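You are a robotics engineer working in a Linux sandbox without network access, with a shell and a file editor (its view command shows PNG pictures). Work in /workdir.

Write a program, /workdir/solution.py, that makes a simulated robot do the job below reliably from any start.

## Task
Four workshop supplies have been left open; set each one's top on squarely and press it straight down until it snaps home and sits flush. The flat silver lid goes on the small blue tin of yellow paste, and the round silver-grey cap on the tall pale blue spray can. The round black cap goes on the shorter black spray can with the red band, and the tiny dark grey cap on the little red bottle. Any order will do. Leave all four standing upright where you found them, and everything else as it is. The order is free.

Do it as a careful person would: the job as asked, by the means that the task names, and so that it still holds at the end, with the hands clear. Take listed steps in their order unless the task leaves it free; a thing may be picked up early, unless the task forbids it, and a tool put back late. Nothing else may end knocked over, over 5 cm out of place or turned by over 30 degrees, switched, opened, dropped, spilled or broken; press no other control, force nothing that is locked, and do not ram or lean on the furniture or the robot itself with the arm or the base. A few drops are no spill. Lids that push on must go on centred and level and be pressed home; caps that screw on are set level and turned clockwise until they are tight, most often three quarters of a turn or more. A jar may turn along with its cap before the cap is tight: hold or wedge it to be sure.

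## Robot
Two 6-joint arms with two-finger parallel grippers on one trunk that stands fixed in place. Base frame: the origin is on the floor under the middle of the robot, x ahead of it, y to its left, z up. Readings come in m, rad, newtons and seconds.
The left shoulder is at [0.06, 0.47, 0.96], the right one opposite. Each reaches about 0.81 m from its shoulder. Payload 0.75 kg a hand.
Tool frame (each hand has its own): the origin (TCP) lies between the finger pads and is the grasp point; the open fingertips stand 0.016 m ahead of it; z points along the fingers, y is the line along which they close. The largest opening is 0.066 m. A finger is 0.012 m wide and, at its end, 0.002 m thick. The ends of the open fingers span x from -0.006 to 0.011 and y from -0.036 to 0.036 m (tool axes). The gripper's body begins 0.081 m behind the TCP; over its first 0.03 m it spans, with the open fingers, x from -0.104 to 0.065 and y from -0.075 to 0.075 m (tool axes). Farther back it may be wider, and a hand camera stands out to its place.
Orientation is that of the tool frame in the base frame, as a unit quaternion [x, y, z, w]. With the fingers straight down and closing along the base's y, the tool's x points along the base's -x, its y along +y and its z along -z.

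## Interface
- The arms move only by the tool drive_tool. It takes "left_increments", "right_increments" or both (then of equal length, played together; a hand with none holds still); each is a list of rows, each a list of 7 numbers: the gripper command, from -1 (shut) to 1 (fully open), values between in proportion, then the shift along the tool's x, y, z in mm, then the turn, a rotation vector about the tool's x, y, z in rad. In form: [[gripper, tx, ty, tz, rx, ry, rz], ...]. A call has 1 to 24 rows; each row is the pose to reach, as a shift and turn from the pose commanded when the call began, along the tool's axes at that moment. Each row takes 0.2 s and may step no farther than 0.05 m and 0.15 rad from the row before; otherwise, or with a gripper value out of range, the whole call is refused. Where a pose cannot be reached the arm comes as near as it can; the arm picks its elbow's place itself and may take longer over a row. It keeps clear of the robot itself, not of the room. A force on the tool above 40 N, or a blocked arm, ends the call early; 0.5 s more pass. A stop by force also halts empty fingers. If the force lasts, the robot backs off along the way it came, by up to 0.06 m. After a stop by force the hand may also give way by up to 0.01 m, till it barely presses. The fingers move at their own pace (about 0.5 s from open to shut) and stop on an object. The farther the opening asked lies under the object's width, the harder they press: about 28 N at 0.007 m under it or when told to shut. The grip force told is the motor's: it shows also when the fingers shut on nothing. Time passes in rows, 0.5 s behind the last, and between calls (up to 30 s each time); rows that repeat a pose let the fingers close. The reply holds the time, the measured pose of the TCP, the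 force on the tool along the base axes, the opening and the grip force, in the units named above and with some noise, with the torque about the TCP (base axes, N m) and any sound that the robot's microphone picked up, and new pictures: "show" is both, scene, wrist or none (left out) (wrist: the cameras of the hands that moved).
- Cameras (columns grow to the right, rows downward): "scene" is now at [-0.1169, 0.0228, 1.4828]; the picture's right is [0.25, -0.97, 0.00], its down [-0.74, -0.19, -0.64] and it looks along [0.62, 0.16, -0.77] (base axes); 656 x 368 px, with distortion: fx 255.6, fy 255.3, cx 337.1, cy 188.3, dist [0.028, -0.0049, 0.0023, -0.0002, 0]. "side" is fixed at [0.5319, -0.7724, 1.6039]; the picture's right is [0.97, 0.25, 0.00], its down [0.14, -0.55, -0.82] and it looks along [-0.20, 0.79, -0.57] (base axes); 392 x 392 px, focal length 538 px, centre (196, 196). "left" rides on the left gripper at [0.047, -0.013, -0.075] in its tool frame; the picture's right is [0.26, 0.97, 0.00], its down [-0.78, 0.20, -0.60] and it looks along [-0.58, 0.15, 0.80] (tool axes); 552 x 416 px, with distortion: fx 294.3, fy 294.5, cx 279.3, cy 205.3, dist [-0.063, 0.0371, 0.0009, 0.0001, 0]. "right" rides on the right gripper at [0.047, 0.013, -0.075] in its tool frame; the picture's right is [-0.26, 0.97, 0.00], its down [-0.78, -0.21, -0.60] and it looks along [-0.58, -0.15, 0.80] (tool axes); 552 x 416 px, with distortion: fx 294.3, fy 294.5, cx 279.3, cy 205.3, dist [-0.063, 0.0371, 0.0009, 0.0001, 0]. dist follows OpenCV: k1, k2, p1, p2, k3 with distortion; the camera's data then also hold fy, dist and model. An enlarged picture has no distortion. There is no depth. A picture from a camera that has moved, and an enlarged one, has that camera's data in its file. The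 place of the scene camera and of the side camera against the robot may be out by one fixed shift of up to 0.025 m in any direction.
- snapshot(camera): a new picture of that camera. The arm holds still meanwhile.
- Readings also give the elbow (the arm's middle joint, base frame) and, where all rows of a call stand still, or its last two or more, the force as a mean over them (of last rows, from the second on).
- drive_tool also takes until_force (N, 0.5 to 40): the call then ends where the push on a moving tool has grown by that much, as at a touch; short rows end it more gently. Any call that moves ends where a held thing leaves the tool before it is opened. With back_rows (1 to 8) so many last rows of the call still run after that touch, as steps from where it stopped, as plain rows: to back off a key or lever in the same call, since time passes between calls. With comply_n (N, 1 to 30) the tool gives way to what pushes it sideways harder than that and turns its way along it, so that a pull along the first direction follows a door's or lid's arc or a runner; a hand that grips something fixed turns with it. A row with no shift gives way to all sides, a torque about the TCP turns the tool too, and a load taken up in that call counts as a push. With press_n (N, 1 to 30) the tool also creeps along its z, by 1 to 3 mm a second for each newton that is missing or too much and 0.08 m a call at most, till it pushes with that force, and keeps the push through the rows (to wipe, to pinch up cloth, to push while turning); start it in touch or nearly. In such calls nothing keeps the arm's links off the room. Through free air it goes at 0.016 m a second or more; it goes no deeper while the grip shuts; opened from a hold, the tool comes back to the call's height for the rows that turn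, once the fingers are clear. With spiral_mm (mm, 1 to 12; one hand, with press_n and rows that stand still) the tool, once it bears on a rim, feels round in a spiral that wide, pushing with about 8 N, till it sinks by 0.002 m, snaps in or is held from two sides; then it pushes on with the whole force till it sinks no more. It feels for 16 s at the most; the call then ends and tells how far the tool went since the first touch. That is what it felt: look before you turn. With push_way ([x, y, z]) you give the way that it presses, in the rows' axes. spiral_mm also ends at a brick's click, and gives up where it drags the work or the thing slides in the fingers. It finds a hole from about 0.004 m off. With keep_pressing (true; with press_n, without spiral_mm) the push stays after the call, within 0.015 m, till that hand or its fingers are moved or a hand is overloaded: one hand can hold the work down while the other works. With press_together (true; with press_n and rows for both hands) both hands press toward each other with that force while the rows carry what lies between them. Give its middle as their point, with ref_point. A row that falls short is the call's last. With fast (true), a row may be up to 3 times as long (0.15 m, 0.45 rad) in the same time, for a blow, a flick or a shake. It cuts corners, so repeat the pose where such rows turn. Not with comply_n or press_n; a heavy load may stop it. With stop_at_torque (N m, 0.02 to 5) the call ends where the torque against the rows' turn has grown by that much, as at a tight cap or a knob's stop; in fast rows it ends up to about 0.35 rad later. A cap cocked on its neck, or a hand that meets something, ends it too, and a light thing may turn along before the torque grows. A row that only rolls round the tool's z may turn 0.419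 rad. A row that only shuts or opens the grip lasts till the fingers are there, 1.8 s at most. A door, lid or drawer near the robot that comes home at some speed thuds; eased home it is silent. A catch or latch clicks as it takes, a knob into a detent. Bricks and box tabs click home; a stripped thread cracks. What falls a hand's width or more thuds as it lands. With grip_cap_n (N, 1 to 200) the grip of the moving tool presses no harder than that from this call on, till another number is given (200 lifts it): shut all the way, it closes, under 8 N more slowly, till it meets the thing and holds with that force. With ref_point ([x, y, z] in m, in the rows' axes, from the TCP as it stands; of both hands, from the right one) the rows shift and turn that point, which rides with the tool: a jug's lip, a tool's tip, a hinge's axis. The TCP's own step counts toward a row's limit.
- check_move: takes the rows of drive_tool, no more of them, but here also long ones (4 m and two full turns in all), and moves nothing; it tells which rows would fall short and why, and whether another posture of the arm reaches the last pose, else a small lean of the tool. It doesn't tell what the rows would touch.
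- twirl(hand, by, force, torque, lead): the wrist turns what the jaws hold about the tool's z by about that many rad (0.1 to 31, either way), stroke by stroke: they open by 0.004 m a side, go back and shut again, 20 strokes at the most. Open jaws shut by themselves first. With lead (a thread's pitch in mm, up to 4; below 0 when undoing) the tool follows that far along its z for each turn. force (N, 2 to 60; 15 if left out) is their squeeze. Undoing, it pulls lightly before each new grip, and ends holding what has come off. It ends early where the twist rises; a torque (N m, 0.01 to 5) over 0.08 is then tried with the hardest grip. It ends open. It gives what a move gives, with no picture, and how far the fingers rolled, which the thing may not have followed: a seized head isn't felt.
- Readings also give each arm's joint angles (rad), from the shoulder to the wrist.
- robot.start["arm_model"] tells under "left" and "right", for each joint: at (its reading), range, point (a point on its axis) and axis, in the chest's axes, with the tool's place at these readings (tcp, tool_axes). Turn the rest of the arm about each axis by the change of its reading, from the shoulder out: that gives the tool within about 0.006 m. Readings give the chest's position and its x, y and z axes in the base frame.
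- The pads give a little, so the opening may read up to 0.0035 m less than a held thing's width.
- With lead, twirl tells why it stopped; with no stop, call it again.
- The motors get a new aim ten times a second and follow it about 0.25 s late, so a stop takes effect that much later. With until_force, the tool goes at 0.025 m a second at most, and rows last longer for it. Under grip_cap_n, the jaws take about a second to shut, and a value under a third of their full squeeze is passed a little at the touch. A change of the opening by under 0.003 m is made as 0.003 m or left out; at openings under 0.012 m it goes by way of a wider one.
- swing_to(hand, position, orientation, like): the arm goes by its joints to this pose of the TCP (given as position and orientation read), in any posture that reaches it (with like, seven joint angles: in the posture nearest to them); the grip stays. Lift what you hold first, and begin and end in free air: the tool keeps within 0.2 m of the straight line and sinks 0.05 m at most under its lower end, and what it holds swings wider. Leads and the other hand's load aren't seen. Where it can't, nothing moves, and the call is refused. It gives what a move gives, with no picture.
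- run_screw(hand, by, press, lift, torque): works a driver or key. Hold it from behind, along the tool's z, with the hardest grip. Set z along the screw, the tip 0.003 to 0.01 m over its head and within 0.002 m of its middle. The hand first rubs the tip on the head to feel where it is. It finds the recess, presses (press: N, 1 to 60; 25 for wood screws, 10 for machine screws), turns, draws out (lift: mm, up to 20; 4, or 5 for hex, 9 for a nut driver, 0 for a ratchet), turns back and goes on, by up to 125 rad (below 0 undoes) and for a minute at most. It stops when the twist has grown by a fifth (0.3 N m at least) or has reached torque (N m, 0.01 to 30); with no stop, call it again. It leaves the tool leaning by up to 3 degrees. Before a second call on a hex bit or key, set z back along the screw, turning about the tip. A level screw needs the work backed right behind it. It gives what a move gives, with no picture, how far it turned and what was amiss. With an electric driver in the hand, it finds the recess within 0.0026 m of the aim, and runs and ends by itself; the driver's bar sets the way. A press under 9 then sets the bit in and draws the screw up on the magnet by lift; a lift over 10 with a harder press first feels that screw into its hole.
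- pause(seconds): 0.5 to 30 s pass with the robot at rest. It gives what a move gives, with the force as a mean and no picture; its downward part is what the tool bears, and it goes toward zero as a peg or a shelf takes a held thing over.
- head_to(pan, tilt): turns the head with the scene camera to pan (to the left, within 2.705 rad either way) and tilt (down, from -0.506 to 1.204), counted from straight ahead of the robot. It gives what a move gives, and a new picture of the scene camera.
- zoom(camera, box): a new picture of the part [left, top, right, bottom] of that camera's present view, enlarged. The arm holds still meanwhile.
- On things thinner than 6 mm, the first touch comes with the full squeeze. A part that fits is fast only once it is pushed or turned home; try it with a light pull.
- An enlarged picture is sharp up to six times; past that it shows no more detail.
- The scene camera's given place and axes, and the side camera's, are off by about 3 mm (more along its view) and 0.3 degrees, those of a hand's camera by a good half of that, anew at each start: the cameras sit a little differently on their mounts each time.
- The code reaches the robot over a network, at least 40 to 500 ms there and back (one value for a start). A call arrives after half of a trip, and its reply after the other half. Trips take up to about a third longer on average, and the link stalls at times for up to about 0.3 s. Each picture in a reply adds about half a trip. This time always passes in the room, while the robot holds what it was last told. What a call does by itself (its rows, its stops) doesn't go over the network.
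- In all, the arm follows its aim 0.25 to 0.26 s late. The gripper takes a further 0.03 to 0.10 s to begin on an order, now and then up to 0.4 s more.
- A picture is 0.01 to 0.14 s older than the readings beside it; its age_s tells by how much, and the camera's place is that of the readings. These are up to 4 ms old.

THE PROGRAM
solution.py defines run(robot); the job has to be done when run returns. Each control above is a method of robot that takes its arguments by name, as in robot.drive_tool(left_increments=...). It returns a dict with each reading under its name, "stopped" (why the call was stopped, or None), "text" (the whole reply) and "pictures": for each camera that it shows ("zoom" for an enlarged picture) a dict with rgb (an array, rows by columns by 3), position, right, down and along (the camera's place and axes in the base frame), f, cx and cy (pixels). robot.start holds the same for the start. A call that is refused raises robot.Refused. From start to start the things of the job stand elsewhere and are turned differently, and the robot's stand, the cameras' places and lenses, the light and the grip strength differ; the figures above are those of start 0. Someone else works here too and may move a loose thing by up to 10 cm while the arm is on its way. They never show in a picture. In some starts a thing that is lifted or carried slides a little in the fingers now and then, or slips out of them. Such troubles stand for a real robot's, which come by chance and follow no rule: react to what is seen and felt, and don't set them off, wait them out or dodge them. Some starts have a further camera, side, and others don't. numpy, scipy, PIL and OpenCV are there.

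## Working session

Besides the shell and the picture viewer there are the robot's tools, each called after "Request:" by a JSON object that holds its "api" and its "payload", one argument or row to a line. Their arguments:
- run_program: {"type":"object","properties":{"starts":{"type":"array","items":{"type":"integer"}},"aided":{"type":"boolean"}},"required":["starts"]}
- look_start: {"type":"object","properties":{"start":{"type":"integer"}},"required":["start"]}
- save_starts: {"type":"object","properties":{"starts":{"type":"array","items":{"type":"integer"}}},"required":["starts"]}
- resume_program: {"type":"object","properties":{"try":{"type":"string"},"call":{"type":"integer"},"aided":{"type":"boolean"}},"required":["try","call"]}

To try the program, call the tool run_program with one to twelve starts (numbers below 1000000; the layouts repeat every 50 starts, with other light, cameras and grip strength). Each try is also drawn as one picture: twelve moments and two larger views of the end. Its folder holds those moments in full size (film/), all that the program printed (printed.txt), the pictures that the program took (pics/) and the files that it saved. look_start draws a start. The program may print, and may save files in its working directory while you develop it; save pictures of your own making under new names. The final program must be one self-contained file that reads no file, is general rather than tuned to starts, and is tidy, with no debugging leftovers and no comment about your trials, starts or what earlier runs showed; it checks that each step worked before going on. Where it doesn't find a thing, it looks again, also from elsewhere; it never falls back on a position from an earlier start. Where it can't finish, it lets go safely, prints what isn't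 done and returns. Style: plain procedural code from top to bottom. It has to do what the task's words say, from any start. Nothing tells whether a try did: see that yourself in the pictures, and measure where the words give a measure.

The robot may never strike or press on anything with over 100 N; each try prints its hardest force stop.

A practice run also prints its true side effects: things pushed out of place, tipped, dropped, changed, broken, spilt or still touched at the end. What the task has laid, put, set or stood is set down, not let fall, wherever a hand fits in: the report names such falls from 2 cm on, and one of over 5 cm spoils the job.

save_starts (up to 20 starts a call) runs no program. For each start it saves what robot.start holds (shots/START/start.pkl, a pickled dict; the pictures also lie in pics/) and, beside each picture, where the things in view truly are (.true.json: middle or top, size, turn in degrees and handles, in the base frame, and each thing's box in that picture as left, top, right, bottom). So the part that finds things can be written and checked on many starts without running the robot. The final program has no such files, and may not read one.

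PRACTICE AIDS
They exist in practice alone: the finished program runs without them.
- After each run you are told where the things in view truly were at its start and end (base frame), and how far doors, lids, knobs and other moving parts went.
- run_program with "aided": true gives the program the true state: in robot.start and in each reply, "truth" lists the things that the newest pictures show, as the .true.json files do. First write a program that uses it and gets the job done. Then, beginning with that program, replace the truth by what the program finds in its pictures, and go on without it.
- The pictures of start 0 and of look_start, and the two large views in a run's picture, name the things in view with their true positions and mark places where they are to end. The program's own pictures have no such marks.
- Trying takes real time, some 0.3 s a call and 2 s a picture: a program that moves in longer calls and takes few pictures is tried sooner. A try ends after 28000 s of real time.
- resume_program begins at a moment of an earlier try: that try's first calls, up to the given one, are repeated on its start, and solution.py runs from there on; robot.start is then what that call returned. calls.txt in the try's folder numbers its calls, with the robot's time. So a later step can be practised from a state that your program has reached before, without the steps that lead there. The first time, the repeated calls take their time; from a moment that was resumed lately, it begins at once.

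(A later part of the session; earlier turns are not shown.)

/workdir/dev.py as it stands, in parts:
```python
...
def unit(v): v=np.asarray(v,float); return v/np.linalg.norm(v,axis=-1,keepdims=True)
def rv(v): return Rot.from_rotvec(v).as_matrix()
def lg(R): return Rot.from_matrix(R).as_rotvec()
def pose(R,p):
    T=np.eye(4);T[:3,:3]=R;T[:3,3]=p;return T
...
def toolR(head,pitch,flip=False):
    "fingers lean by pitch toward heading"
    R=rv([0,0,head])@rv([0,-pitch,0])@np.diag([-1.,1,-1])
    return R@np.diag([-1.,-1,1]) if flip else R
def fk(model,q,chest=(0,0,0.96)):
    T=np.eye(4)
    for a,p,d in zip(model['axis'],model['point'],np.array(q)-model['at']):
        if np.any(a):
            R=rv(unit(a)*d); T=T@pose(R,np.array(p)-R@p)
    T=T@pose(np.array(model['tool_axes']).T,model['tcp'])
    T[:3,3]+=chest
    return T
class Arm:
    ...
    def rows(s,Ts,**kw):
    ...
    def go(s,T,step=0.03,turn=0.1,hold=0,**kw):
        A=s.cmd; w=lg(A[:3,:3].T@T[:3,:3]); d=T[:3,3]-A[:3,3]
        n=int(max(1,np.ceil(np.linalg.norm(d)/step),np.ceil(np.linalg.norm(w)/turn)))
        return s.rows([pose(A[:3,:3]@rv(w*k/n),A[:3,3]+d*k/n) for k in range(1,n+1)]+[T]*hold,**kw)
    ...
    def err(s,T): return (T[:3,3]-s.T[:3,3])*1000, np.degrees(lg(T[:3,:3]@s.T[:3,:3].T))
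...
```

```bash
cd /workdir; cat > t5.py <<'E'
from dev import *
from scipy.optimize import least_squares
J6=[0,1,3,4,5,6]
def axes(model,q):
    T=np.eye(4);A=[];P=[]
    for a,p,d in zip(model['axis'],model['point'],np.array(q)-model['at']):
        if np.any(a):
            A.append(T[:3,:3]@unit(a));P.append(T[:3,:3]@p+T[:3,3]+[0,0,.96])
            R=rv(unit(a)*d); T=T@pose(R,np.array(p)-R@p)
    return np.array(A),np.array(P)
def ikq(model,T,q):
    q=q.copy()
    for i in range(6):
        F=fk(model,q);A,P=axes(model,q)
        J=np.vstack([np.cross(A,F[:3,3]-P).T,A.T])
        q[J6]+=np.linalg.solve(J,np.r_[T[:3,3]-F[:3,3],lg(T[:3,:3]@F[:3,:3].T)])
    return q
def feats(model,q,T):
    A,P=axes(model,q); J=np.vstack([np.cross(A,T[:3,3]-P).T,A.T])
    sk=lambda v:np.array([[0,-v[2],v[1]],[v[2],0,-v[0]],[-v[1],v[0],0]])
    R=T[:3,:3];Z=np.zeros((3,3))
    cam=R@[0.047,0.013,-0.075]
    F={'off':J,'mount_t':np.vstack([R,Z]),'mount_r':np.vstack([sk(cam)@R,R]),'base_t':np.vstack([np.eye(3),Z]),'base_r':np.vstack([-sk(T[:3,3]-[.5,0,.9]),np.eye(3)])}
    hand=T[:3,3]-R[:,2]*0.12
    ms=[(1,(P[1]+P[2])/2,0.8),(2,(P[2]+P[4])/2,0.9),(4,P[4]+R[:,2]*.02,0.15),(5,hand,0.6)]
    tau=np.array([sum(A[j]@np.cross(c-P[j],[0,0,-9.81*m]) for k,c,m in ms if k>=j) for j in range(6)])
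    F['sag']=(J*tau)[:,1:5]
    F['sag1']=(J@tau)[:,None]
    F['gain']=J*(q[J6]-[0.4,.2,1.4,0,1.4,0])
    F['scale']=np.r_[T[:3,3]-[.5,0,.9],0,0,0][:,None]
    return F,tau
if __name__=='__main__':
  for s in (0,6):
    D=pickle.load(open(f'loc{s}.pkl','rb')); m=D['model']['right']
    O=D['out'][:18]
    print('fk err',np.round([1000*np.linalg.norm(fk(m,o['q'])[:3,3]-o['T'][:3,3]) for o in O],1))
    Y=np.array([np.r_[o['true'][:3,3]-o['T'][:3,3],lg(o['true'][:3,:3]@o['T'][:3,:3].T)] for o in O])
    Fs=[feats(m,o['q'],o['T'])[0] for o in O]
    sig=np.array([.0003]*3+[.001]*3)
    pri=dict(off=.04,mount_t=.002,mount_r=.004,base_t=.01,base_r=.006,sag=.01,sag1=.01,gain=.02,scale=.01)
    b=['off','mount_t','mount_r','base_t','base_r','scale']
    for keys in [b,b+['sag'],b+['gain'],b+['sag','gain']]:
        A=np.array([np.hstack([F[k] for k in keys]) for F in Fs]); pr=np.concatenate([[pri[k]]*Fs[0][k].shape[1] for k in keys])
        Aw=(A/sig[:,None]).reshape(-1,len(pr)); x=np.linalg.solve(Aw.T@Aw+np.diag(pr**-2),Aw.T@(Y/sig).ravel())
        r=Y-A@x; print(s,keys[6:],'rms mm',r[:,:3].std(0)*1000,'deg',np.degrees(r[:,3:].std(0)))
        i=0
        if len(keys)==8 or keys[-1]=='sag':
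          for k in keys:
            n=Fs[0][k].shape[1]; print('     ',k,np.round(x[i:i+n]*1000,1),end=''); i+=n
          print()
    for o in D['out'][:0]+D['out'][0:29:2]:
        qc=ikq(m,o['cmd'],o['q']); qr=ikq(m,o['T'],o['q']); print(np.round((qc-qr)[J6]*1000,1),np.round(feats(m,o['q'],o['T'])[1],1),o['F'])
E
python3 t5.py
```

```text
fk err [0.5 0.6 0.3 0.6 0.4 0.7 0.5 0.5 0.7 0.3 0.5 0.4 0.4 0.6 0.6 0.9 0.5 0.4]
0 [] rms mm [0.2445 0.1722 0.1666] deg [0.0395 0.0781 0.0486]
0 ['sag'] rms mm [0.2493 0.1679 0.1683] deg [0.0393 0.0678 0.0484]
      off [ -2.1  -4.5  -2.5 -12.7  20.   31.8]      mount_t [-2.8 -0.   3.5]      mount_r [ 0.1 -0.4  0. ]      base_t [ 2.3  4.4 -4.3]      base_r [-3.5  5.1 -0.4]      scale [2.4]      sag [ 0.   1.  -6.4 -7.2]
0 ['gain'] rms mm [0.2152 0.1743 0.1847] deg [0.0393 0.0709 0.0439]
0 ['sag', 'gain'] rms mm [0.22   0.1662 0.1691] deg [0.0412 0.0678 0.0441]
      off [ -1.9 -12.    1.8 -12.5  20.6  31.9]      mount_t [-2.8 -0.   3.2]      mount_r [ 0.  -0.2  0. ]      base_t [ 2.1  4.4 -4.7]      base_r [-3.5  4.8 -0.4]      scale [3.1]      sag [ 1.5 -0.8 -1.6 -7.5]      gain [-1.7 -8.8  0.1  2.5 -0.3 -0.8]
[ 2.8  0.7 -5.   0.1 -1.3  3.1] [ 0.   6.   3.5  0.2 -0.  -0. ] [-12.6  -6.9  -3.8]
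[-2.1 -6.2 -8.2 -2.2 -1.5  4.2] [0.  5.3 3.7 0.1 0.1 0. ] [-7.7 -2.3 -7.3]
[-1.2  3.3 -5.4  2.2  0.9 -4.6] [ 0.   5.3  3.6 -0.1  0.1  0. ] [-11.1  -3.   -6.6]
[ -1.    6.4 -11.8   7.2   4.    3.3] [ 0.   6.6  3.5  0.   0.1 -0. ] [-13.5 -12.5 -11.6]
[ -2.  -27.3  -2.5   7.6  -0.8  -1.2] [0.  4.8 3.7 0.1 0.2 0. ] [8.6 8.1 2.2]
[ -0.4 -23.9   2.8   2.8  -1.6  -0.9] [ 0.   5.2  3.5  0.  -0.   0. ] [14.3  4.7  3.3]
[ -2.6 -11.1   0.9   3.5  -6.6  -2.1] [0.  7.3 3.5 0.2 0.  0. ] [-3.1 -2.3 -0.7]
[ -0.2 -17.8   5.3   7.2  -2.5  -3.8] [ 0.   6.9  3.4  0.1 -0.  -0. ] [-8.8 -8.2 -8.2]
[ -0.7 -36.3   2.7   4.5  -4.8  -2.9] [ 0.   6.5  3.5  0.   0.  -0. ] [ 5.2  2.8 -5.7]
[-3.1  1.5 -4.1  8.3  0.6 -9.3] [ 0.   6.3  3.6  0.   0.  -0. ] [-14.3  -6.2  -5.6]
[-1.9 -9.5 -0.4  7.4 -2.2 -4. ] [ 0.   6.4  3.5  0.   0.  -0. ] [-9.4 -5.1 -5.7]
[ -1.8 -10.5  -0.9   6.8  -2.7  -3.9] [ 0.   6.4  3.5  0.   0.  -0. ] [-9.  -4.1 -5.8]
[ -2.9 -36.5  11.5  10.1  -8.7  -5.9] [ 0.   6.5  3.5  0.   0.  -0. ] [16.   8.5  2.2]
[-3.5  1.2 -5.8  8.7  4.5 -5.9] [ 0.   6.3  3.6  0.   0.  -0. ] [-14.   -6.4  -5.3]
[-1.5 -1.6 -0.   7.1 -4.3 -7.8] [ 0.   6.3  3.6  0.   0.  -0. ] [-2.2 -0.4  1. ]
fk err [0.4 0.3 0.4 0.4 0.4 0.2 0.2 0.1 0.2 0.3 0.2 0.6 0.4 0.5 0.4 0.9 0.5 0.4]
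6 [] rms mm [0.4456 0.3369 0.9867] deg [0.0865 0.1161 0.1002]
6 ['sag'] rms mm [0.475  0.3647 0.8636] deg [0.0799 0.1079 0.1025]
      off [  5.2  -9.1 -43.2 -35.1  28.1 -28.8]      mount_t [-1.1 -0.2 -1.2]      mount_r [ 6.5 -2.7 -0. ]      base_t [ 1.2  4.2 -0.5]      base_r [ 7.7  0.1 -0.4]      scale [-9.2]      sag [  0.9  12.1   3.6 -15.3]
6 ['gain'] rms mm [0.3722 0.3679 0.9866] deg [0.0783 0.1024 0.0871]
6 ['sag', 'gain'] rms mm [0.3766 0.3997 0.8223] deg [0.0797 0.1025 0.0894]
      off [  4.7 -50.4 -20.  -34.9  32.1 -28.9]      mount_t [-1.2 -0.2 -1.2]      mount_r [ 6.6 -2.5 -0.1]      base_t [ 1.5  3.9 -1.4]      base_r [ 7.8 -0.4 -0.3]      scale [-11.4]      sag [  7.7   4.8   2.1 -13.9]      gain [  2.8 -34.3   2.2  -0.4   0.1  -1.8]
[ 0.2  1.4 -3.   1.1 -3.9 -0.4] [ 0.   6.   3.5  0.2 -0.  -0. ] [-12.4  -6.6  -3.7]
[ -5.   -5.7 -14.6   0.3   3.3   3.7] [0.  5.3 3.7 0.1 0.1 0. ] [-8.5 -0.9 -8.4]
[ -5.   12.6 -19.1   8.    9.2  -4. ] [ 0.   5.3  3.6 -0.1  0.1 -0. ] [-15.5  -3.9 -11.7]
[  2.8   7.8 -17.1   1.3   2.    5.9] [0.  6.5 3.5 0.  0.1 0. ] [-16.1 -14.4 -13.1]
[ -2.1 -26.8  -2.2   4.1  -0.6   3.3] [0.  4.8 3.7 0.1 0.2 0. ] [11.  12.   5.6]
[ -3.3 -29.7   7.8   4.5  -3.4  -4. ] [ 0.   5.2  3.5  0.  -0.  -0. ] [17.4  5.5  4. ]
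[ -6.1  -8.6  -1.5   3.6 -10.3  -2.9] [ 0.   7.3  3.5  0.2 -0.   0. ] [-12.8 -14.1  -8. ]
[  0.7 -23.2  -6.5   7.    0.3  -6.3] [ 0.   6.9  3.4  0.1 -0.   0. ] [-7.  -6.3 -9.6]
[ -4.3 -35.8   3.8   7.5  -3.    1.3] [0.  6.5 3.5 0.  0.  0. ] [10.7  5.  -2.7]
[-0.9  2.5 -5.3  5.  -2.5 -4.6] [0.  6.3 3.6 0.  0.  0. ] [-16.7  -7.2  -5.6]
[ 4.2 -8.4 -8.5  3.2 -0.5  4.7] [ 0.   6.4  3.5  0.   0.  -0. ] [-10.1  -6.   -6. ]
[  1.6  -7.  -11.7   4.1   3.2  -0. ] [ 0.   6.4  3.5  0.   0.  -0. ] [-10.6  -4.8  -6.4]
[ -4.7 -37.   12.2   9.2 -12.6  -9.5] [0.  6.5 3.5 0.  0.  0. ] [18.6 10.9  2.4]
[-3.9  4.6 -9.3  5.5  1.2 -1.8] [0.  6.3 3.6 0.  0.  0. ] [-17.   -7.7  -5.6]
[-4.  -0.3  0.7 11.6 -5.4 -6.7] [0.  6.3 3.6 0.  0.  0. ] [-5.8 -2.   1. ]
```

```bash
cd /workdir; cat >> dev.py <<'E'
L1,L2,L3,BEND=0.30594,0.3,0.1997,0.1974
SH={'left':np.array([0.06,0.47,0.96]),'right':np.array([0.06,-0.47,0.96])}
def Ry(a): return rv([0,a,0])
def Rz(a): return rv([0,0,a])
def chain(h,q):
    R0=Rz(q[0]);S=SH[h];E=S+L1*(R0@Ry(q[1]+BEND))[:,2];Rf=R0@Ry(q[1]+q[2]);W=E+L2*Rf[:,2];R4=Rf@Rz(q[3]);R=R4@Ry(q[4])@Rz(q[5])
    P=W+L3*R[:,2]
    A=np.array([[0,0,1],R0[:,1],R0[:,1],Rf[:,2],R4[:,1],R[:,2]]);O=np.array([S,S,E,W,W,W])
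    return pose(R,P),np.vstack([np.cross(A,P-O).T,A.T])
def FK(h,q): return chain(h,q)[0]
def IK(h,T,sg=1):
    W=T[:3,3]-L3*T[:3,2]-SH[h];q0=np.arctan2(W[1],W[0]);r=np.hypot(W[0],W[1]);d=np.linalg.norm(W)
    e=np.arccos(np.clip((d*d-L1*L1-L2*L2)/(2*L1*L2),-1,1));a1=np.arctan2(r,W[2])-np.arctan2(L2*np.sin(e),L1+L2*np.cos(e))
    M=(Rz(q0)@Ry(a1+e)).T@T[:3,:3]
    return np.array([q0,a1-BEND,e+BEND,np.arctan2(sg*M[1,2],sg*M[0,2]),sg*np.arccos(np.clip(M[2,2],-1,1)),np.arctan2(sg*M[2,1],-sg*M[2,0])])
E
cat > solution.py <<'E'
import sys; sys.path.insert(0,'/workdir')
from dev import *
def run(robot):
    R=Arm(robot,'right'); out=[]
    amp=np.array([20,45,35,30,30,25])/1000
    for T in (pose(toolR(0.4,0.1),[0.47,-0.27,1.0]),pose(toolR(0.4,1.0),[0.68,-0.22,1.08])):
        R.go(T,hold=2)
        q0=IK('right',T)
        for s in list(np.linspace(0,1,6))+list(np.linspace(.875,-1,16))+list(np.linspace(-.875,.5,12))+[.5,.5,.5]:
            R.rows([FK('right',q0+s*amp)]*3)
            out.append((s,R.cmd.copy(),R.T,R.F,np.array(R.r['right_ft_torque']),R.q,R.r['time_s']))
        R.r=robot.pause(seconds=10); out.append((s,R.cmd.copy(),R.T,R.F,np.array(R.r['right_ft_torque']),R.q,R.r['time_s']))
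    pickle.dump(out,open('hyst.pkl','wb'))
E
cat > rr.py <<'E'
import glob
def last(n=1): return sorted(glob.glob('runs/*'))[-n]
E
```

```text
(no output)
```

Request:
{"api": "run_program", "payload": {
  "starts": [3]
}}

```text
start 3: the program ran to its end; ended at 117 s after 78 calls; force stops 0; side effects: none; picture: runs/007_start3/film.png
truly, at the start (base frame, m): flux tin middle [0.633, -0.241, 0.908], turned -175.0 degrees; zinc spray can middle [0.575, -0.102, 0.988], turned 106.0 degrees; glue activator can middle [0.527, 0.053, 0.972], turned 8.0 degrees; threadlock bottle middle [0.421, 0.197, 0.925], turned -121.0 degrees
truly, at the end (base frame, m): flux tin middle [0.633, -0.241, 0.908], turned -175.0 degrees; zinc spray can middle [0.575, -0.102, 0.988], turned 106.0 degrees; glue activator can middle [0.527, 0.053, 0.972], turned 8.0 degrees; threadlock bottle middle [0.421, 0.197, 0.925], turned -121.0 degrees; plywood sign middle [0.72, -0.19, 0.904], turned -90.0 degrees; zinc spray can button middle [0.575, -0.102, 1.086], slid to -0.0 (shut 0.0, open 0.003); zinc spray can cap middle [0.45, -0.139, 0.919], turned -90.0 degrees; flux tin lid middle [0.45, -0.259, 0.902], turned -90.0 degrees; steel bracket middle [0.73, 0.031, 0.917], turned -90.0 degrees; parts bin middle [0.95, -0.18, 0.962], turned -90.0 degrees; glue activator can button middle [0.527, 0.053, 1.053], slid to -0.0 (shut 0.0, open 0.003); kitchen scale middle [0.85, -0.43, 0.909], turned -90.0 degrees; glue activator can cap middle [0.45, -0.019, 0.919], turned -90.0 degrees; sanding block middle [0.88, 0.02, 0.915], turned -85.0 degrees; aluminium block middle [0.71, -0.59, 0.915], turned -90.0 degrees; threadlock cap middle [0.45, 0.091, 0.907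], turned -90.0 degrees
truly, parts that move: zinc spray can button slides from 0 (shut) to 3 (open) mm: -0 at the start, -0 to -0 on the way, -0 at the end; glue activator can button slides from 0 (shut) to 3 (open) mm: -0 at the start, -0 to -0 on the way, -0 at the end; kitchen scale tare button slides from 0 (shut) to 2 (open) mm: -0 at the start, -0 to -0 on the way, -0 at the end
```

```bash
cd /workdir; cat > t6.py <<'E'
from dev import *
from rr import last
O=pickle.load(open(last()+'/hyst.pkl','rb'))
U=[];Tq=[]
for k,(s,C,T,F,M,q,t) in enumerate(O):
    qc=IK('right',C);qr=IK('right',T)
    if k%38==0: q0=qc; print(qr,q)
    tau=chain('right',qr)[1].T@np.r_[F,M]
    U.append(qc-qr);Tq.append(tau)
    if k<38 or k%2: print('%5.2f'%s,' '.join('%4.0f'%x for x in (qr-q0)*1000),'|',' '.join('%4.0f'%x for x in (qc-qr)*1000),'|',' '.join('%5.2f'%x for x in tau))
U=np.array(U);Tq=np.array(Tq)
for sl in (slice(0,38),slice(38,76)):
  for j in range(6):
    c=np.polyfit(U[sl,j],Tq[sl,j],1); print(j,c,np.std(Tq[sl,j]-np.polyval(c,U[sl,j])))
E
python3 t6.py
```

```text
[ 0.4574  0.2703  1.4251 -0.0171  1.3596  0.0631] [ 0.457  0.272  0.     1.422 -0.016  1.361  0.061]
 0.00    1   -1   11  -11    3    6 |   -1    1  -11   11   -3   -6 |  0.17  1.03  4.80  0.19  3.43 -0.02
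 0.20    6   13    9   -4    5   10 |   -2   -4   -2   10    1   -5 |  0.35  0.53  3.37  0.08  2.12  0.02
 0.40    8   19   13   -2    8    9 |    0   -1    1   14    4    1 |  0.41 -2.33 -1.25  0.04 -0.05 -0.03
 0.60   10   27   19    8   17   10 |    2   -0    2   10    1    5 | -0.19 -1.13 -0.39 -0.21 -0.04 -0.03
 0.80   15   35   27   10   23   24 |    1    1    1   14    1   -4 | -0.55 -2.34 -1.94 -0.32 -0.37 -0.05
 1.00   18   45   38   19   26   24 |    2   -0   -3   11    4    1 | -0.09 -1.02  0.44 -0.04  0.51 -0.06
 0.88   19   45   38   16   24   26 |   -2   -6   -7   10    3   -4 | -0.25 -0.71  0.61 -0.03  0.94  0.00
 0.75   19   47   30   11   26   25 |   -4  -13   -4   12   -3   -6 |  0.52  2.20  5.05  0.31  2.44 -0.01
 0.62   17   46   30    9   21   25 |   -5  -18   -8   10   -2  -10 |  0.12  0.72  0.98  0.18  0.70  0.05
 0.50   15   46   22    2   21   24 |   -5  -23   -4   13   -6  -12 |  0.32  0.79  0.10  0.26  0.01  0.03
 0.38   10   45   22    3   15   11 |   -3  -28   -9    8   -4   -2 |  0.25  2.58  2.18  0.28  0.70  0.07
 0.25    8   44   21   -3   12   10 |   -3  -33  -13   10   -4   -3 |  0.06  3.24  2.44  0.16  0.55  0.06
 0.12    6   42   18   -6    3    8 |   -3  -37  -14   10    0   -5 |  0.43  2.98  1.94  0.29  0.16  0.02
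 0.00    3   35   13   -8   -1    6 |   -3  -35  -13    8    1   -6 |  0.25  2.27 -0.09  0.21 -0.92  0.05
-0.12    2   35    4  -17    0    6 |   -4  -41   -9   13   -4   -9 |  0.60  3.58  2.02  0.40 -0.06  0.02
-0.25    1   28   -1  -19   -4   -1 |   -6  -40   -8   11   -3   -5 |  0.46  2.57  0.28  0.32 -0.74  0.06
-0.38   -3   23   -4  -20   -8   -4 |   -5  -40   -9    8   -3   -5 |  0.78  2.97  1.72  0.53  0.05  0.07
-0.50   -7   16   -6  -20  -11   -7 |   -3  -39  -11    5   -4   -6 |  0.05  3.45  2.02  0.16  0.09  0.03
-0.62   -7   15  -20  -32   -8   -9 |   -6  -43   -2   13  -11   -7 | -0.37  2.68  0.89 -0.03 -0.50  0.03
-0.75  -10    8  -20  -33  -15  -10 |   -5  -42   -6   10   -8   -9 | -0.13  3.91  2.57  0.16  0.27  0.05
-0.88  -14    1  -24  -34  -18  -14 |   -4  -40   -7    8   -8   -8 |  0.11  3.57  2.25  0.23  0.04  0.04
-1.00  -16   -7  -27  -41  -22  -16 |   -4  -38   -8   11   -8   -9 |  0.33  2.86  1.14  0.29 -0.20  0.04
-0.88  -16   -8  -28  -40  -22  -16 |   -1  -31   -3   13   -4   -6 | -0.01  2.34  1.30 -0.06 -0.20 -0.06
-0.75  -11   -9  -25  -41  -24  -10 |   -4  -25   -1   18    1   -8 | -0.51 -0.89 -4.52 -0.27 -2.99  0.00
-0.62  -10   -8  -24  -35  -19  -10 |   -3  -20    2   16    0   -5 | -0.09 -1.37 -4.07 -0.15 -2.64  0.05
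-0.50   -6   -9  -15  -33  -19   -9 |   -4  -13   -2   18    4   -4 | -0.38 -1.58 -3.89 -0.36 -2.22 -0.05
-0.38   -7  -10  -11  -25  -16   -8 |   -1   -7   -2   14    5   -1 |  0.05 -1.86 -3.17 -0.11 -1.79 -0.03
-0.25   -1   -9   -5  -20   -6    4 |   -4   -3   -3   12   -2  -10 | -0.39 -1.01 -0.03 -0.29  0.55 -0.05
-0.12    2   -9   -1  -17   -6    5 |   -4    3   -3   13    3   -8 | -0.09 -1.62 -1.23 -0.01 -0.30 -0.02
 0.00    1   -4    4  -14   -5    5 |   -1    4   -4   14    5   -5 | -0.35 -2.40 -2.57 -0.29 -0.72 -0.02
 0.12    5    1    9  -13   -3    8 |   -2    4   -4   17    6   -5 | -0.01 -2.62 -1.69 -0.19 -0.08 -0.06
 0.25    6   11    9   -6    6   10 |   -1    0   -0   14    1   -4 | -0.40 -0.56  0.87 -0.28  0.66 -0.04
 0.38    8   17   11   -3   10   10 |   -1   -0    2   14    1   -1 | -0.70 -2.26 -2.38 -0.43 -0.77 -0.04
 0.50   12   25   15   -0   16   22 |   -2   -2    2   15   -1   -9 | -0.06 -0.50  1.76 -0.16  1.27 -0.07
 0.50   12   25   16   -0   15   20 |   -2   -2    2   15   -0   -7 | -0.12 -0.40  1.59 -0.16  1.12 -0.07
 0.50   12   25   16   -0   15   20 |   -2   -2    2   15    0   -7 |  0.09 -0.49  1.47 -0.08  1.10 -0.04
 0.50   13   27   14   -2   18   21 |   -3   -4    3   17   -3   -9 | -0.18 -0.40  1.53 -0.21  1.10 -0.07
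 0.50   13   29   14    1   19   20 |   -3   -7    4   14   -4   -8 | -0.10 -0.92  0.79 -0.12  0.94 -0.03
[ 0.3816  0.5219  1.0686  0.0172  0.5754 -0.0315] [ 0.382  0.524  0.     1.065  0.014  0.578 -0.03 ]
 0.20    5    9    7  -19    6   14 |   -1    0    0   25   -0   -9 |  0.29 -3.48 -2.92 -0.09 -1.28 -0.14
 0.60   14   31   22    2   21   16 |   -2   -4   -1   16   -3   -1 |  0.27 -0.81  1.22 -0.05  0.86 -0.06
 1.00   19   46   36   13   29   28 |    1   -1   -1   17    1   -3 |  0.23 -3.22 -2.65 -0.05 -1.06 -0.10
 0.75   18   46   36    5   29   25 |   -3  -12  -10   18   -6   -6 | -0.12  1.71  4.08  0.05  2.55  0.08
 0.50   15   47   23    1   24   15 |   -5  -25   -6   14   -9   -3 |  0.59  2.47  3.54  0.21  2.08  0.12
 0.25   10   46   20   -1   12   10 |   -5  -35  -11    9   -5   -4 |  0.00  3.56  2.65 -0.05  1.14 -0.01
 0.00    3   45   13   -7    7    1 |   -3  -45  -13    7   -7   -1 |  0.09  4.40  2.85 -0.07  1.18 -0.05
-0.25    1   41  -10  -25    8    1 |   -6  -52    1   18  -15   -7 |  0.98  4.46  1.68  0.09  0.34 -0.05
-0.50   -7   28  -15  -36   -7    1 |   -3  -51   -3   21   -8  -14 | -0.80  3.09  0.10 -0.05 -0.44  0.06
-0.75  -11   15  -22  -35  -19  -15 |   -4  -49   -4   12   -3   -4 |  0.02  3.67  1.13  0.06 -0.12  0.05
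-1.00  -16    3  -31  -60  -21   -9 |   -4  -48   -4   30   -9  -16 | -0.23  3.87  0.70  0.07 -0.28  0.07
-0.75  -12    3  -28  -46  -14   -9 |   -3  -37    2   24   -8  -10 | -0.77  3.44  2.24 -0.01  0.56  0.08
-0.50   -8    2  -21  -25  -13  -13 |   -2  -24    4   10   -2    0 |  0.30 -1.94 -4.11 -0.00 -2.62 -0.04
-0.25   -3    1   -9  -27   -4   -0 |   -2  -13    0   19   -3   -6 | -0.50  0.08  1.57  0.00  0.88  0.07
 0.00    2    6    1  -19    0    5 |   -2   -6   -1   19   -0   -5 | -0.22 -0.37  2.50 -0.06  1.65 -0.01
 0.25    7   14    5  -17    7   16 |   -2   -3    4   25    1   -9 |  0.30 -3.62 -3.17 -0.05 -1.40 -0.10
 0.50   12   25   17   -6   13   22 |   -2   -3    1   21    2   -9 | -0.12 -4.08 -3.26 -0.10 -1.22 -0.08
 0.50   12   25   21   -7   11   25 |   -2   -2   -4   22    4  -13 | -0.41 -3.35 -2.52 -0.13 -0.88 -0.07
 0.50   13   29   20   -9   15   26 |   -3   -7   -2   24   -0  -14 |  0.09 -0.86  1.06 -0.09  0.87 -0.09
0 [-56.6289  -0.1398] 0.3191519672119617
1 [-109.2002   -1.3248] 0.9895332117940697
2 [-182.4473   -0.2721] 2.056066653467626
3 [-53.2226   0.6707] 0.1791123607675199
4 [-68.4998   0.03  ] 1.2087915307541124
5 [-2.1464 -0.0164] 0.04441622641324972
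0 [-86.141  -0.243] 0.3884589093110808
1 [-144.9441   -2.6458] 1.4827664750325658
2 [-333.24    -0.128] 2.3116641801960482
3 [-6.4868  0.0977] 0.08682173525074664
4 [-144.9052   -0.4359] 1.2707388341007408
5 [1.7299 0.0004] 0.07967540397079655
```

```bash
cd /workdir; cat > t7.py <<'E'
from dev import *
from rr import last
O=pickle.load(open(last()+'/hyst.pkl','rb'))
for k,(s,C,T,F,M,q,t) in enumerate(O[38:]):
    qc=IK('right',C)
    print('%5.2f'%s,' '.join('%5.1f'%x for x in (T[:3,3]-C[:3,3])*1000),'|',' '.join('%4.0f'%x for x in (qc-q[[0,1,3,4,5,6]])*1000),'|',F,M)
E
python3 t7.py; cat > solution.py <<'E'
import sys; sys.path.insert(0,'/workdir')
from dev import *
def run(robot):
    R=Arm(robot,'right'); out=[]
    T=pose(toolR(0.4,0.1),[0.47,-0.27,1.0])
    R.go(T,hold=2)
    def log(tag): print(tag,'%5.1f'%R.r['time_s'],' '.join('%5.1f'%x for x in (R.T[:3,3]-T[:3,3])*1000),'|',' '.join('%4.0f'%x for x in (R.q[[0,1,3,4,5,6]]-IK('right',T))*1000),'|',R.F)
    for i in range(8): R.r=robot.pause(seconds=1.0); log('pause')
    for i in range(10): R.rows([T]*2); log('same ')
    for i in range(14): R.rows([pose(T[:3,:3],T[:3,3]-[0,0,0.0005*i])]*2); log('z-%.1f'%(.5*i))
    for i in range(14): R.rows([pose(T[:3,:3],T[:3,3]+[0,0.0005*i,-.0065])]*2); log('y+%.1f'%(.5*i))
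E
```

```text
 0.00  -1.8   0.1  -7.7 |   -4   -7   -1   21  -17  -12 | [-19.8  -7.1  -2.8] [-0.22  0.36 -0.01]
 0.20   0.7  -1.8   0.3 |   -0   -3    5   24   -4   -9 | [2.  1.2 5.4] [-0.08 -0.17  0.05]
 0.40   2.0  -1.6  -1.2 |   -0   -6    6   23    1   -9 | [3.  0.7 5.9] [-0.13  0.06  0.02]
 0.60   0.0  -0.6  -3.6 |   -1   -6    3   15   -4   -1 | [-9.  -3.3 -0.6] [ 0.07 -0.39 -0.02]
 0.80   1.0  -1.9  -1.4 |    1   -6    5   15   -3    1 | [ 0.6 -0.3  3.9] [ 0.15 -0.14  0.  ]
 1.00   1.0  -2.5  -1.0 |    2   -3    1   13   -1    2 | [2.  1.2 5.1] [-0.11 -0.03  0.02]
 0.88  -0.4  -0.9  -7.6 |   -1   -8   -3   11   -5   -1 | [-15.6  -6.2  -4.7] [ 0.18 -0.27 -0.02]
 0.75  -1.4  -0.2 -13.7 |   -3  -14   -6   16   -9   -4 | [-13.1  -5.8  -3.8] [0.04 0.19 0.01]
 0.62  -1.1   1.2 -17.2 |   -4  -20   -5   12  -11   -3 | [-14.   -5.3  -5. ] [-0.09  0.37 -0.03]
 0.50  -0.5   1.9 -20.6 |   -5  -25   -5   12   -7   -1 | [-8.5 -2.6 -4.2] [ 0.    0.35 -0.01]
 0.38   0.4   2.5 -23.5 |   -6  -31   -5   17   -4   -7 | [-10.2  -3.5  -7.1] [ 0.13 -0.38 -0.03]
 0.25   0.2   2.5 -29.3 |   -4  -36   -7    8   -8   -3 | [-0.6 -0.2 -5. ] [-0.14  0.23 -0.03]
 0.12   1.2   1.5 -32.6 |   -4  -41   -9   16  -10   -6 | [ 1.4  0.9 -4.8] [-0.16  0.44  0.03]
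 0.00   1.5   2.2 -37.2 |   -2  -47  -11    9   -6   -2 | [ 1.4  0.7 -5.7] [-0.23  0.39  0.01]
-0.12   2.3   2.7 -37.2 |   -5  -48   -8   15   -8   -1 | [ 1.2  0.9 -6.7] [-0.01  0.25 -0.03]
-0.25   3.5   3.5 -37.1 |   -4  -53    1   16  -12   -4 | [ 6.9  4.3 -4.8] [-0.23  0.41  0.01]
-0.38   4.4   2.1 -37.1 |   -2  -55    2    5  -15    5 | [ 1.   1.1 -8.7] [-0.04 -0.17  0.  ]
-0.50   4.9   1.9 -36.8 |   -2  -53   -0   18   -9  -10 | [11.   3.  -2.1] [-0.09  0.44  0.  ]
-0.62   5.1   3.6 -37.1 |   -5  -56    4   20  -15  -13 | [ 0.5  0.2 -8.5] [ 0.23 -0.17 -0.02]
-0.75   5.2   3.6 -35.2 |   -4  -52    1   15   -8   -7 | [ 6.9  2.7 -4.2] [ 0.08 -0.05 -0.01]
-0.88   4.6   3.2 -36.5 |   -5  -49   -4   11  -12   -1 | [ 7.8  3.5 -3.8] [-0.04  0.17 -0.06]
-1.00   5.9   1.9 -35.8 |   -3  -50   -2   28   -8  -15 | [10.5  3.5 -3.1] [0.   0.3  0.04]
-0.88   5.7   2.1 -28.6 |   -3  -44    2   14   -4   -3 | [13.1  5.2 -0.3] [ 0.04 -0.08  0.  ]
-0.75   4.7   1.1 -25.4 |   -2  -38    1   22   -7   -7 | [ 0.7 -1.  -5.6] [ 0.23 -0.31  0.03]
-0.62   4.7  -0.0 -19.0 |   -2  -31    5   24   -3   -9 | [16.2  6.2  5.7] [-0.22  0.11 -0.01]
-0.50   3.0   1.8 -14.6 |   -2  -25    7   11   -4   -0 | [12.7  5.5  5.1] [ 0.06 -0.33 -0.04]
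-0.38   2.7  -0.2 -10.1 |   -2  -20    9   15   -8   -0 | [9.5 2.6 4.3] [ 0.18 -0.13  0.  ]
-0.25   1.4   0.1  -8.9 |   -2  -14    4   23   -6  -10 | [-7.6 -3.8 -2.3] [ 0.23 -0.35  0.  ]
-0.12   1.4  -0.0  -3.7 |   -4  -10    8   29   -3  -17 | [-3.3 -2.3  1. ] [ 0.15 -0.16  0.03]
 0.00   0.9  -0.6  -4.4 |   -2   -8    5   19   -4   -4 | [-13.6  -5.8  -2.6] [ 0.13 -0.38 -0.01]
 0.12   2.0  -1.2  -2.0 |    0   -9    9   22   -3   -6 | [-6.6 -3.1 -0.3] [ 0.04 -0.45  0.04]
 0.25   1.3  -1.0  -0.1 |   -1   -5   10   26   -3  -10 | [2.8 1.6 5.8] [-0.07 -0.12  0.02]
 0.38   1.6  -1.5  -1.5 |   -1   -5    4   24    1  -10 | [3.9 0.3 6. ] [-0.15  0.1   0.03]
 0.50   1.0  -0.9  -1.3 |   -1   -5    2   24    2  -12 | [2.4 0.8 6.7] [-0.16  0.11  0.  ]
 0.50   0.8  -1.0  -2.0 |   -1   -5    2   24    2  -12 | [2.4 0.2 6.2] [-0.16  0.11 -0.01]
 0.50   0.6  -0.9  -2.6 |   -1   -5   -0   24    2  -12 | [ 1.4 -0.1  5.4] [-0.13  0.1   0.01]
 0.50   0.6  -0.7  -3.2 |   -1   -5   -0   24    2  -12 | [-0.2 -0.5  4.2] [-0.12  0.07  0.04]
 0.50   0.5  -0.4  -5.8 |   -3   -8   -0   22   -2  -12 | [-8.  -3.2 -0.1] [-0.03 -0.19  0.01]
```

Request:
{"api": "run_program", "payload": {
  "starts": [3]
}}

```text
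start 3: the program ran to its end; ended at 55 s after 47 calls; force stops 0; side effects: none; picture: runs/008_start3/film.png
truly, at the start (base frame, m): flux tin middle [0.633, -0.241, 0.908], turned -175.0 degrees; zinc spray can middle [0.575, -0.102, 0.988], turned 106.0 degrees; glue activator can middle [0.527, 0.053, 0.972], turned 8.0 degrees; threadlock bottle middle [0.421, 0.197, 0.925], turned -121.0 degrees
truly, at the end (base frame, m): flux tin middle [0.633, -0.241, 0.908], turned -175.0 degrees; zinc spray can middle [0.575, -0.102, 0.988], turned 106.0 degrees; glue activator can middle [0.527, 0.053, 0.972], turned 8.0 degrees; threadlock bottle middle [0.421, 0.197, 0.925], turned -121.0 degrees; flux tin lid middle [0.45, -0.259, 0.902], turned -90.0 degrees; zinc spray can cap middle [0.45, -0.139, 0.919], turned -90.0 degrees; zinc spray can button middle [0.575, -0.102, 1.086], slid to -0.0 (shut 0.0, open 0.003); glue activator can cap middle [0.45, -0.019, 0.919], turned -90.0 degrees; plywood sign middle [0.72, -0.19, 0.904], turned -90.0 degrees; glue activator can button middle [0.527, 0.053, 1.053], slid to -0.0 (shut 0.0, open 0.003); threadlock cap middle [0.45, 0.091, 0.907], turned -90.0 degrees; kitchen scale tare button middle [0.764, -0.485, 0.919], slid to -0.0 (shut 0.0, open 0.002); steel bracket middle [0.73, 0.031, 0.917], turned -90.0 degrees; aluminium block middle [0.71, -0.59, 0.915], turned -90.0 degrees; kitchen scale middle [0.85, -0.43, 0.909], turned -90.0 degrees
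truly, parts that move: zinc spray can button slides from 0 (shut) to 3 (open) mm: -0 at the start, -0 to -0 on the way, -0 at the end; glue activator can button slides from 0 (shut) to 3 (open) mm: -0 at the start, -0 to -0 on the way, -0 at the end; kitchen scale tare button slides from 0 (shut) to 2 (open) mm: -0 at the start, -0 to -0 on the way, -0 at the end
  25.1  -0.4  -2.0  -3.0 |   -0    7    1   -8    3    1 | [-5.  -2.4  1.2]
same   26.1  -0.3  -2.0  -3.1 |   -0    7    1   -8    3    1 | [-4.6 -1.7  0.7]
same   27.1  -0.3  -1.9  -3.1 |    1    7    1   -8    3    1 | [-5.  -1.8 -0.1]
z-0.0  28.1  -0.3  -1.9  -3.2 |    1    7    1   -8    3    1 | [-4.4 -2.4  0.5]
z-0.5  29.1  -0.2  -1.9  -3.3 |    1    7    1   -8    3    1 | [-2.9 -2.2  0.9]
z-1.0  30.1  -0.2  -1.7  -3.5 |    1    7    1   -8    3    1 | [-1.5 -0.1  2.4]
z-1.5  31.1   0.0  -1.6  -3.6 |    1    7    1   -8    1    1 | [1.5 1.1 4.8]
z-2.0  32.1   0.0  -1.6  -3.9 |    1    8    1   -8    1    1 | [-0.7  0.2  4.4]
z-2.5  33.1   0.0  -1.6  -4.0 |    1    8    1   -8    1    1 | [-5.7 -3.4  0.7]
z-3.0  34.1   0.6  -1.2  -4.0 |    1    8    1   -8   -3    1 | [1.7 1.  5.2]
z-3.5  35.1   0.6  -1.3  -4.3 |    1    8    3   -8   -3    1 | [ 0.4 -0.2  5.2]
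z-4.0  36.1   0.6  -1.2  -4.5 |    1    8    3   -8   -4    1 | [-0.4  0.   6.2]
z-4.5  37.1   0.6  -1.3  -4.8 |    1    8    3   -8   -4    1 | [ 0.3 -0.6  5.8]
z-5.0  38.1   0.6  -1.3  -5.0 |    1    8    3   -8   -4    1 | [ 0.3 -0.2  4.8]
z-5.5  39.1   0.7  -1.2  -5.3 |    1   10    5   -8   -6    1 | [0.5 1.  4.8]
z-6.0  40.1   1.2  -1.0  -5.6 |    1   10    5   -8  -10    1 | [3.  0.7 7.2]
z-6.5  41.1   1.1  -1.0  -5.9 |    1   10    7   -8  -10    1 | [3.  1.2 5.6]
y+0.0  42.1   0.8  -1.0  -6.2 |    1   10    7   -8  -10    1 | [2.5 2.  6.1]
y+0.5  43.1   0.8  -1.0  -6.5 |    1   10    7   -8  -10    1 | [0.9 0.3 5.3]
y+1.0  44.1   0.2  -0.4  -7.2 |    3   10    8   -8  -11    4 | [0.8 0.4 4.6]
y+1.5  45.0   0.1  -0.2  -7.2 |    3   10    8   -8  -11    6 | [3.2 0.3 5.2]
y+2.0  46.0   0.0  -0.2  -7.5 |    5   10   10   -8  -13    6 | [-1.9 -1.1  1.7]
y+2.5  47.0  -0.2   0.8  -7.9 |    7   12   10   -8  -13    8 | [-5.6 -3.3  0.4]
y+3.0  48.0  -0.2   0.8  -8.0 |    7   12   10   -8  -13    8 | [-5.3 -3.2  0.5]
y+3.5  49.0  -0.5   1.3  -9.3 |    7   15    8   -8  -13    9 | [-13.3  -6.2  -2.4]
y+4.0  50.0  -0.7   2.5  -9.2 |   10   15    8   -8  -13   11 | [-10.2  -6.4  -3.1]
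y+4.5  51.1  -0.6   3.0  -9.2 |   10   17    7   -8  -11   11 | [-15.5  -8.2  -6.1]
y+5.0  52.1  -0.5   3.3  -9.6 |   12   17    7   -8  -11   13 | [-14.   -7.8  -2.7]
y+5.5  53.1  -0.5   3.8  -9.6 |   12   19    5   -8  -11   13 | [-15.1  -8.3  -5.7]
y+6.0  54.1  -0.3   4.0  -9.4 |   12   19    5   -8  -11   13 | [-14.4  -7.5  -5.3]
y+6.5  55.1  -0.8   4.8  -9.3 |   15   19    3   -8  -11   16 | [-10.6  -6.3  -3.1]
```

```bash
cd /workdir; head -16 runs/008_start3/printed.txt
```

```text
pause   6.1  -2.3  -3.4  -3.1 |   -2    1    8   -6    6    1 | [-13.1  -8.5  -3.5]
pause   7.7  -1.9  -3.2  -2.9 |   -0    1    7   -6    6    1 | [-12.2  -6.2  -2.5]
pause   9.3  -1.6  -3.0  -2.7 |   -0    3    7   -6    4    1 | [-10.6  -4.4  -1.4]
pause  10.9  -1.4  -2.9  -2.7 |   -0    3    5   -6    4    1 | [-9.4 -5.1 -1.2]
pause  12.4  -1.2  -2.7  -2.7 |   -0    3    5   -6    4    1 | [-8.2 -4.7 -0.4]
pause  14.0  -1.0  -2.6  -2.7 |   -0    3    3   -8    4    1 | [-7.6 -3.6 -0.4]
pause  15.6  -0.9  -2.5  -2.7 |   -0    5    3   -8    4    1 | [-8.3 -4.3 -1. ]
pause  17.2  -0.7  -2.3  -2.7 |   -0    5    3   -8    4    1 | [-8.  -3.9 -0.5]
same   18.2  -0.7  -2.3  -2.7 |   -0    5    3   -8    4    1 | [-7.7 -3.9  1.3]
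same   19.2  -0.7  -2.3  -2.8 |   -0    5    1   -8    4    1 | [-4.9 -3.2 -0.2]
same   20.2  -0.6  -2.2  -2.8 |   -0    5    1   -8    4    1 | [-6.2 -3.3  0.8]
same   21.2  -0.6  -2.2  -2.8 |   -0    5    1   -8    3    1 | [-5.9 -3.5  0.1]
same   22.1  -0.5  -2.1  -2.9 |   -0    5    1   -8    3    1 | [-5.5 -3.4  0. ]
same   23.1  -0.5  -2.1  -2.9 |   -0    7    1   -8    3    1 | [-4.8 -3.3 -0.5]
same   24.1  -0.4  -2.0  -3.0 |   -0    7    1   -8    3    1 | [-5.4 -3.2 -0.2]
same   25.1  -0.4  -2.0  -3.0 |   -0    7    1   -8    3    1 | [-5.  -2.4  1.2]
```

```bash
cd /workdir; cat > solution.py <<'E'
import sys; sys.path.insert(0,'/workdir')
from dev import *
def run(robot):
    R=Arm(robot,'right'); out=[]
    R.g=-1
    for head,pitch,P in ((0.1,0.0,[0.52,-0.42,0.925]),(0.1,0.9,[0.55,-0.42,0.92]),(0.75,0.9,[0.55,-0.36,0.92])):
        T=pose(toolR(head,pitch),P)
        R.go(pose(T[:3,:3],T[:3,3]+[0,0,0.08]),hold=2); R.go(T,hold=2,step=0.015)
        print('q',IK('right',T))
        for i in range(14):
            C=pose(T[:3,:3],T[:3,3]-[0,0,0.006*i]); R.rows([C]*3)
            u=IK('right',R.cmd)-IK('right',R.T); J=chain('right',IK('right',R.T))[1]
            print('%3d'%(6*i),' '.join('%5.1f'%x for x in (R.T[:3,3]-T[:3,3])*1000),'|',' '.join('%4.0f'%x for x in u*1000),'|',R.F,R.r['right_ft_torque'],'|',' '.join('%5.1f'%x for x in J[:3].T@R.F))
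            if R.F[2]>28 or R.r['stopped']: break
        R.go(pose(T[:3,:3],T[:3,3]+[0,0,0.08]),hold=2)
    R.go(T,hold=2,step=0.015)
    r=robot.drive_tool(right_increments=[[-1,0,0,0,0,0,0]]*15,press_n=15,push_way=list(T[:3,:3].T@[0,0,-1.]))
    print(r['text'][:700]); R.r=r; print(R.T[:3,3]-T[:3,3], R.err(T))
    R.r=robot.drive_tool(right_increments=[[-1,0,0,0,0,0,0]]*5); print(R.F,R.err(T))
E
```

```text
(no output)
```

Request:
{"api": "run_program", "payload": {
  "starts": [3]
}}

```text
start 3: the program ran to its end; ended at 53 s after 32 calls; force stops 0; side effects: none; picture: runs/009_start3/film.png
truly, at the start (base frame, m): flux tin middle [0.633, -0.241, 0.908], turned -175.0 degrees; zinc spray can middle [0.575, -0.102, 0.988], turned 106.0 degrees; glue activator can middle [0.527, 0.053, 0.972], turned 8.0 degrees; threadlock bottle middle [0.421, 0.197, 0.925], turned -121.0 degrees
truly, at the end (base frame, m): flux tin middle [0.633, -0.241, 0.908], turned -175.0 degrees; zinc spray can middle [0.575, -0.102, 0.988], turned 106.0 degrees; glue activator can middle [0.527, 0.053, 0.972], turned 8.0 degrees; threadlock bottle middle [0.421, 0.197, 0.925], turned -121.0 degrees; flux tin lid middle [0.45, -0.259, 0.902], turned -90.0 degrees; plywood sign middle [0.72, -0.19, 0.904], turned -90.0 degrees; zinc spray can cap middle [0.45, -0.139, 0.919], turned -90.0 degrees; aluminium block middle [0.71, -0.59, 0.915], turned -90.0 degrees; kitchen scale middle [0.85, -0.43, 0.909], turned -90.0 degrees; zinc spray can button middle [0.575, -0.102, 1.086], slid to -0.0 (shut 0.0, open 0.003); glue activator can cap middle [0.45, -0.019, 0.919], turned -90.0 degrees; steel bracket middle [0.73, 0.031, 0.917], turned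 -90.0 degrees; glue activator can button middle [0.527, 0.053, 1.053], slid to -0.0 (shut 0.0, open 0.003); parts bin middle [0.95, -0.18, 0.962], turned -90.0 degrees
truly, parts that move: kitchen scale tare button slides from 0 (shut) to 2 (open) mm: -0 at the start, -0 to -0 on the way, -0 at the end; zinc spray can button slides from 0 (shut) to 3 (open) mm: -0 at the start, -0 to -0 on the way, -0 at the end; glue activator can button slides from 0 (shut) to 3 (open) mm: -0 at the start, -0 to -0 on the way, -0 at the end
2   2.1  -2.2  -4.8 |    4   12    6  -25    7   35 | [-1.   0.4 12.2] [0.0, 0.46, -0.02] |   0.2  -6.0  -4.3  -0.0   1.8   0.0
 18   3.6  -2.1  -5.0 |    4   21   10  -24    8   34 | [-5.7 -0.4 16.1] [0.02, 0.45, -0.04] |   0.1  -7.7  -4.2  -0.0   1.9  -0.0
 24   4.6  -2.1  -5.3 |    4   32   10  -21    5   32 | [-9.8 -0.3 20.5] [-0.08, 0.53, 0.01] |   0.3  -9.7  -4.5  -0.0   2.1   0.0
 30   5.8  -2.0  -5.4 |    4   43   10  -21    3   32 | [-14.5  -1.4  25.2] [-0.07, 0.5, 0.0] |   0.0 -11.9  -4.7  -0.0   2.4  -0.0
 36   7.3  -1.7  -5.7 |    4   53   12   -8    1   19 | [-18.   -2.5  29.4] [-0.1, 0.5, 0.02] |  -0.4 -13.9  -5.2   0.0   2.8   0.0
q [ 0.009   0.2823  1.9627  1.3389  0.5744 -1.8138]
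  0   1.8  -0.7   1.9 |    1    0   10   19   -0   -6 | [1.9 0.  4.4] [0.12, 0.12, 0.36] |  -0.2  -2.2  -2.1   0.5  -0.1   0.0
  6   1.3  -0.6  -2.8 |   -1    5    8   25    3  -15 | [ 0.7 -0.9  6.4] [0.11, 0.08, 0.33] |  -0.5  -3.2  -2.5   0.5   0.0   0.0
 12   2.2  -0.5  -2.9 |    0   16    8   18    0  -10 | [-1.4 -1.7 11.1] [0.13, 0.17, 0.35] |  -0.7  -5.4  -3.4   0.8   0.3   0.0
 18   2.6  -0.5  -3.0 |    2   27    8   15   -4   -9 | [-7.2 -3.2 15.8] [-0.01, 0.1, 0.11] |  -0.8  -7.5  -3.3   0.7   1.0  -0.0
 24   3.3  -0.3  -3.2 |    2   39    8   14   -4  -10 | [-11.3  -3.2  21.5] [-0.02, 0.13, 0.15] |  -0.3 -10.1  -4.0   0.9   1.7   0.0
 30   4.2  -0.2  -3.2 |    2   50    7    7   -6   -6 | [-16.1  -4.   26. ] [-0.03, 0.2, 0.06] |  -0.2 -12.2  -4.0   0.9   2.3  -0.0
 36   4.4  -0.2  -3.3 |    4   63    4    4  -10   -4 | [-18.4  -3.4  29.5] [-0.22, 0.19, -0.08] |   0.3 -13.8  -4.5   1.1   2.9   0.0
time_s: 51.3
left_position: [0.3001, 0.4705, 1.1586]
left_orientation: [0.001, 1.0, 0.0, -0.004]
left_force: [-0.2, 0.0, 0.3]
left_mean force: [-0.26, -0.12, -0.15]
left_ft_torque: [-0.02, -0.03, -0.03]
left_finger_gap: 0.066
left_finger_force: 0.0
left_joint angles: [-0.002, -0.335, 0.0, 1.583, 0.0, 1.904, -0.005]
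left_elbow: [0.018, 0.47, 1.2629]
right_position: [0.5536, -0.3591, 0.9169]
right_orientation: [-0.334, 0.829, 0.154, 0.422]
right_force: [-11.5, -3.4, 20.3]
right_mean force: [-7.75, -2.76, 17.29]
right_ft_torque: [-0.06, 0.18, 0.14]
right_finger_gap: 0.0
right_finger_force: 25.8
right_joint angles: [0.01, 0.298, 0.0, 1.972, 1.438, 0.564, -1.934]
right_elbow: [0.205, -0.4689, 1.2
[ 0.0036  0.0009 -0.0031] (array([-3.6, -0.9,  3.1]), array([-0.1095,  2.3457, -0.176 ]))
[-13.   -3.5  20.9] (array([-3.6, -0.9,  3.2]), array([-0.1182,  2.2331, -0.0983]))
```

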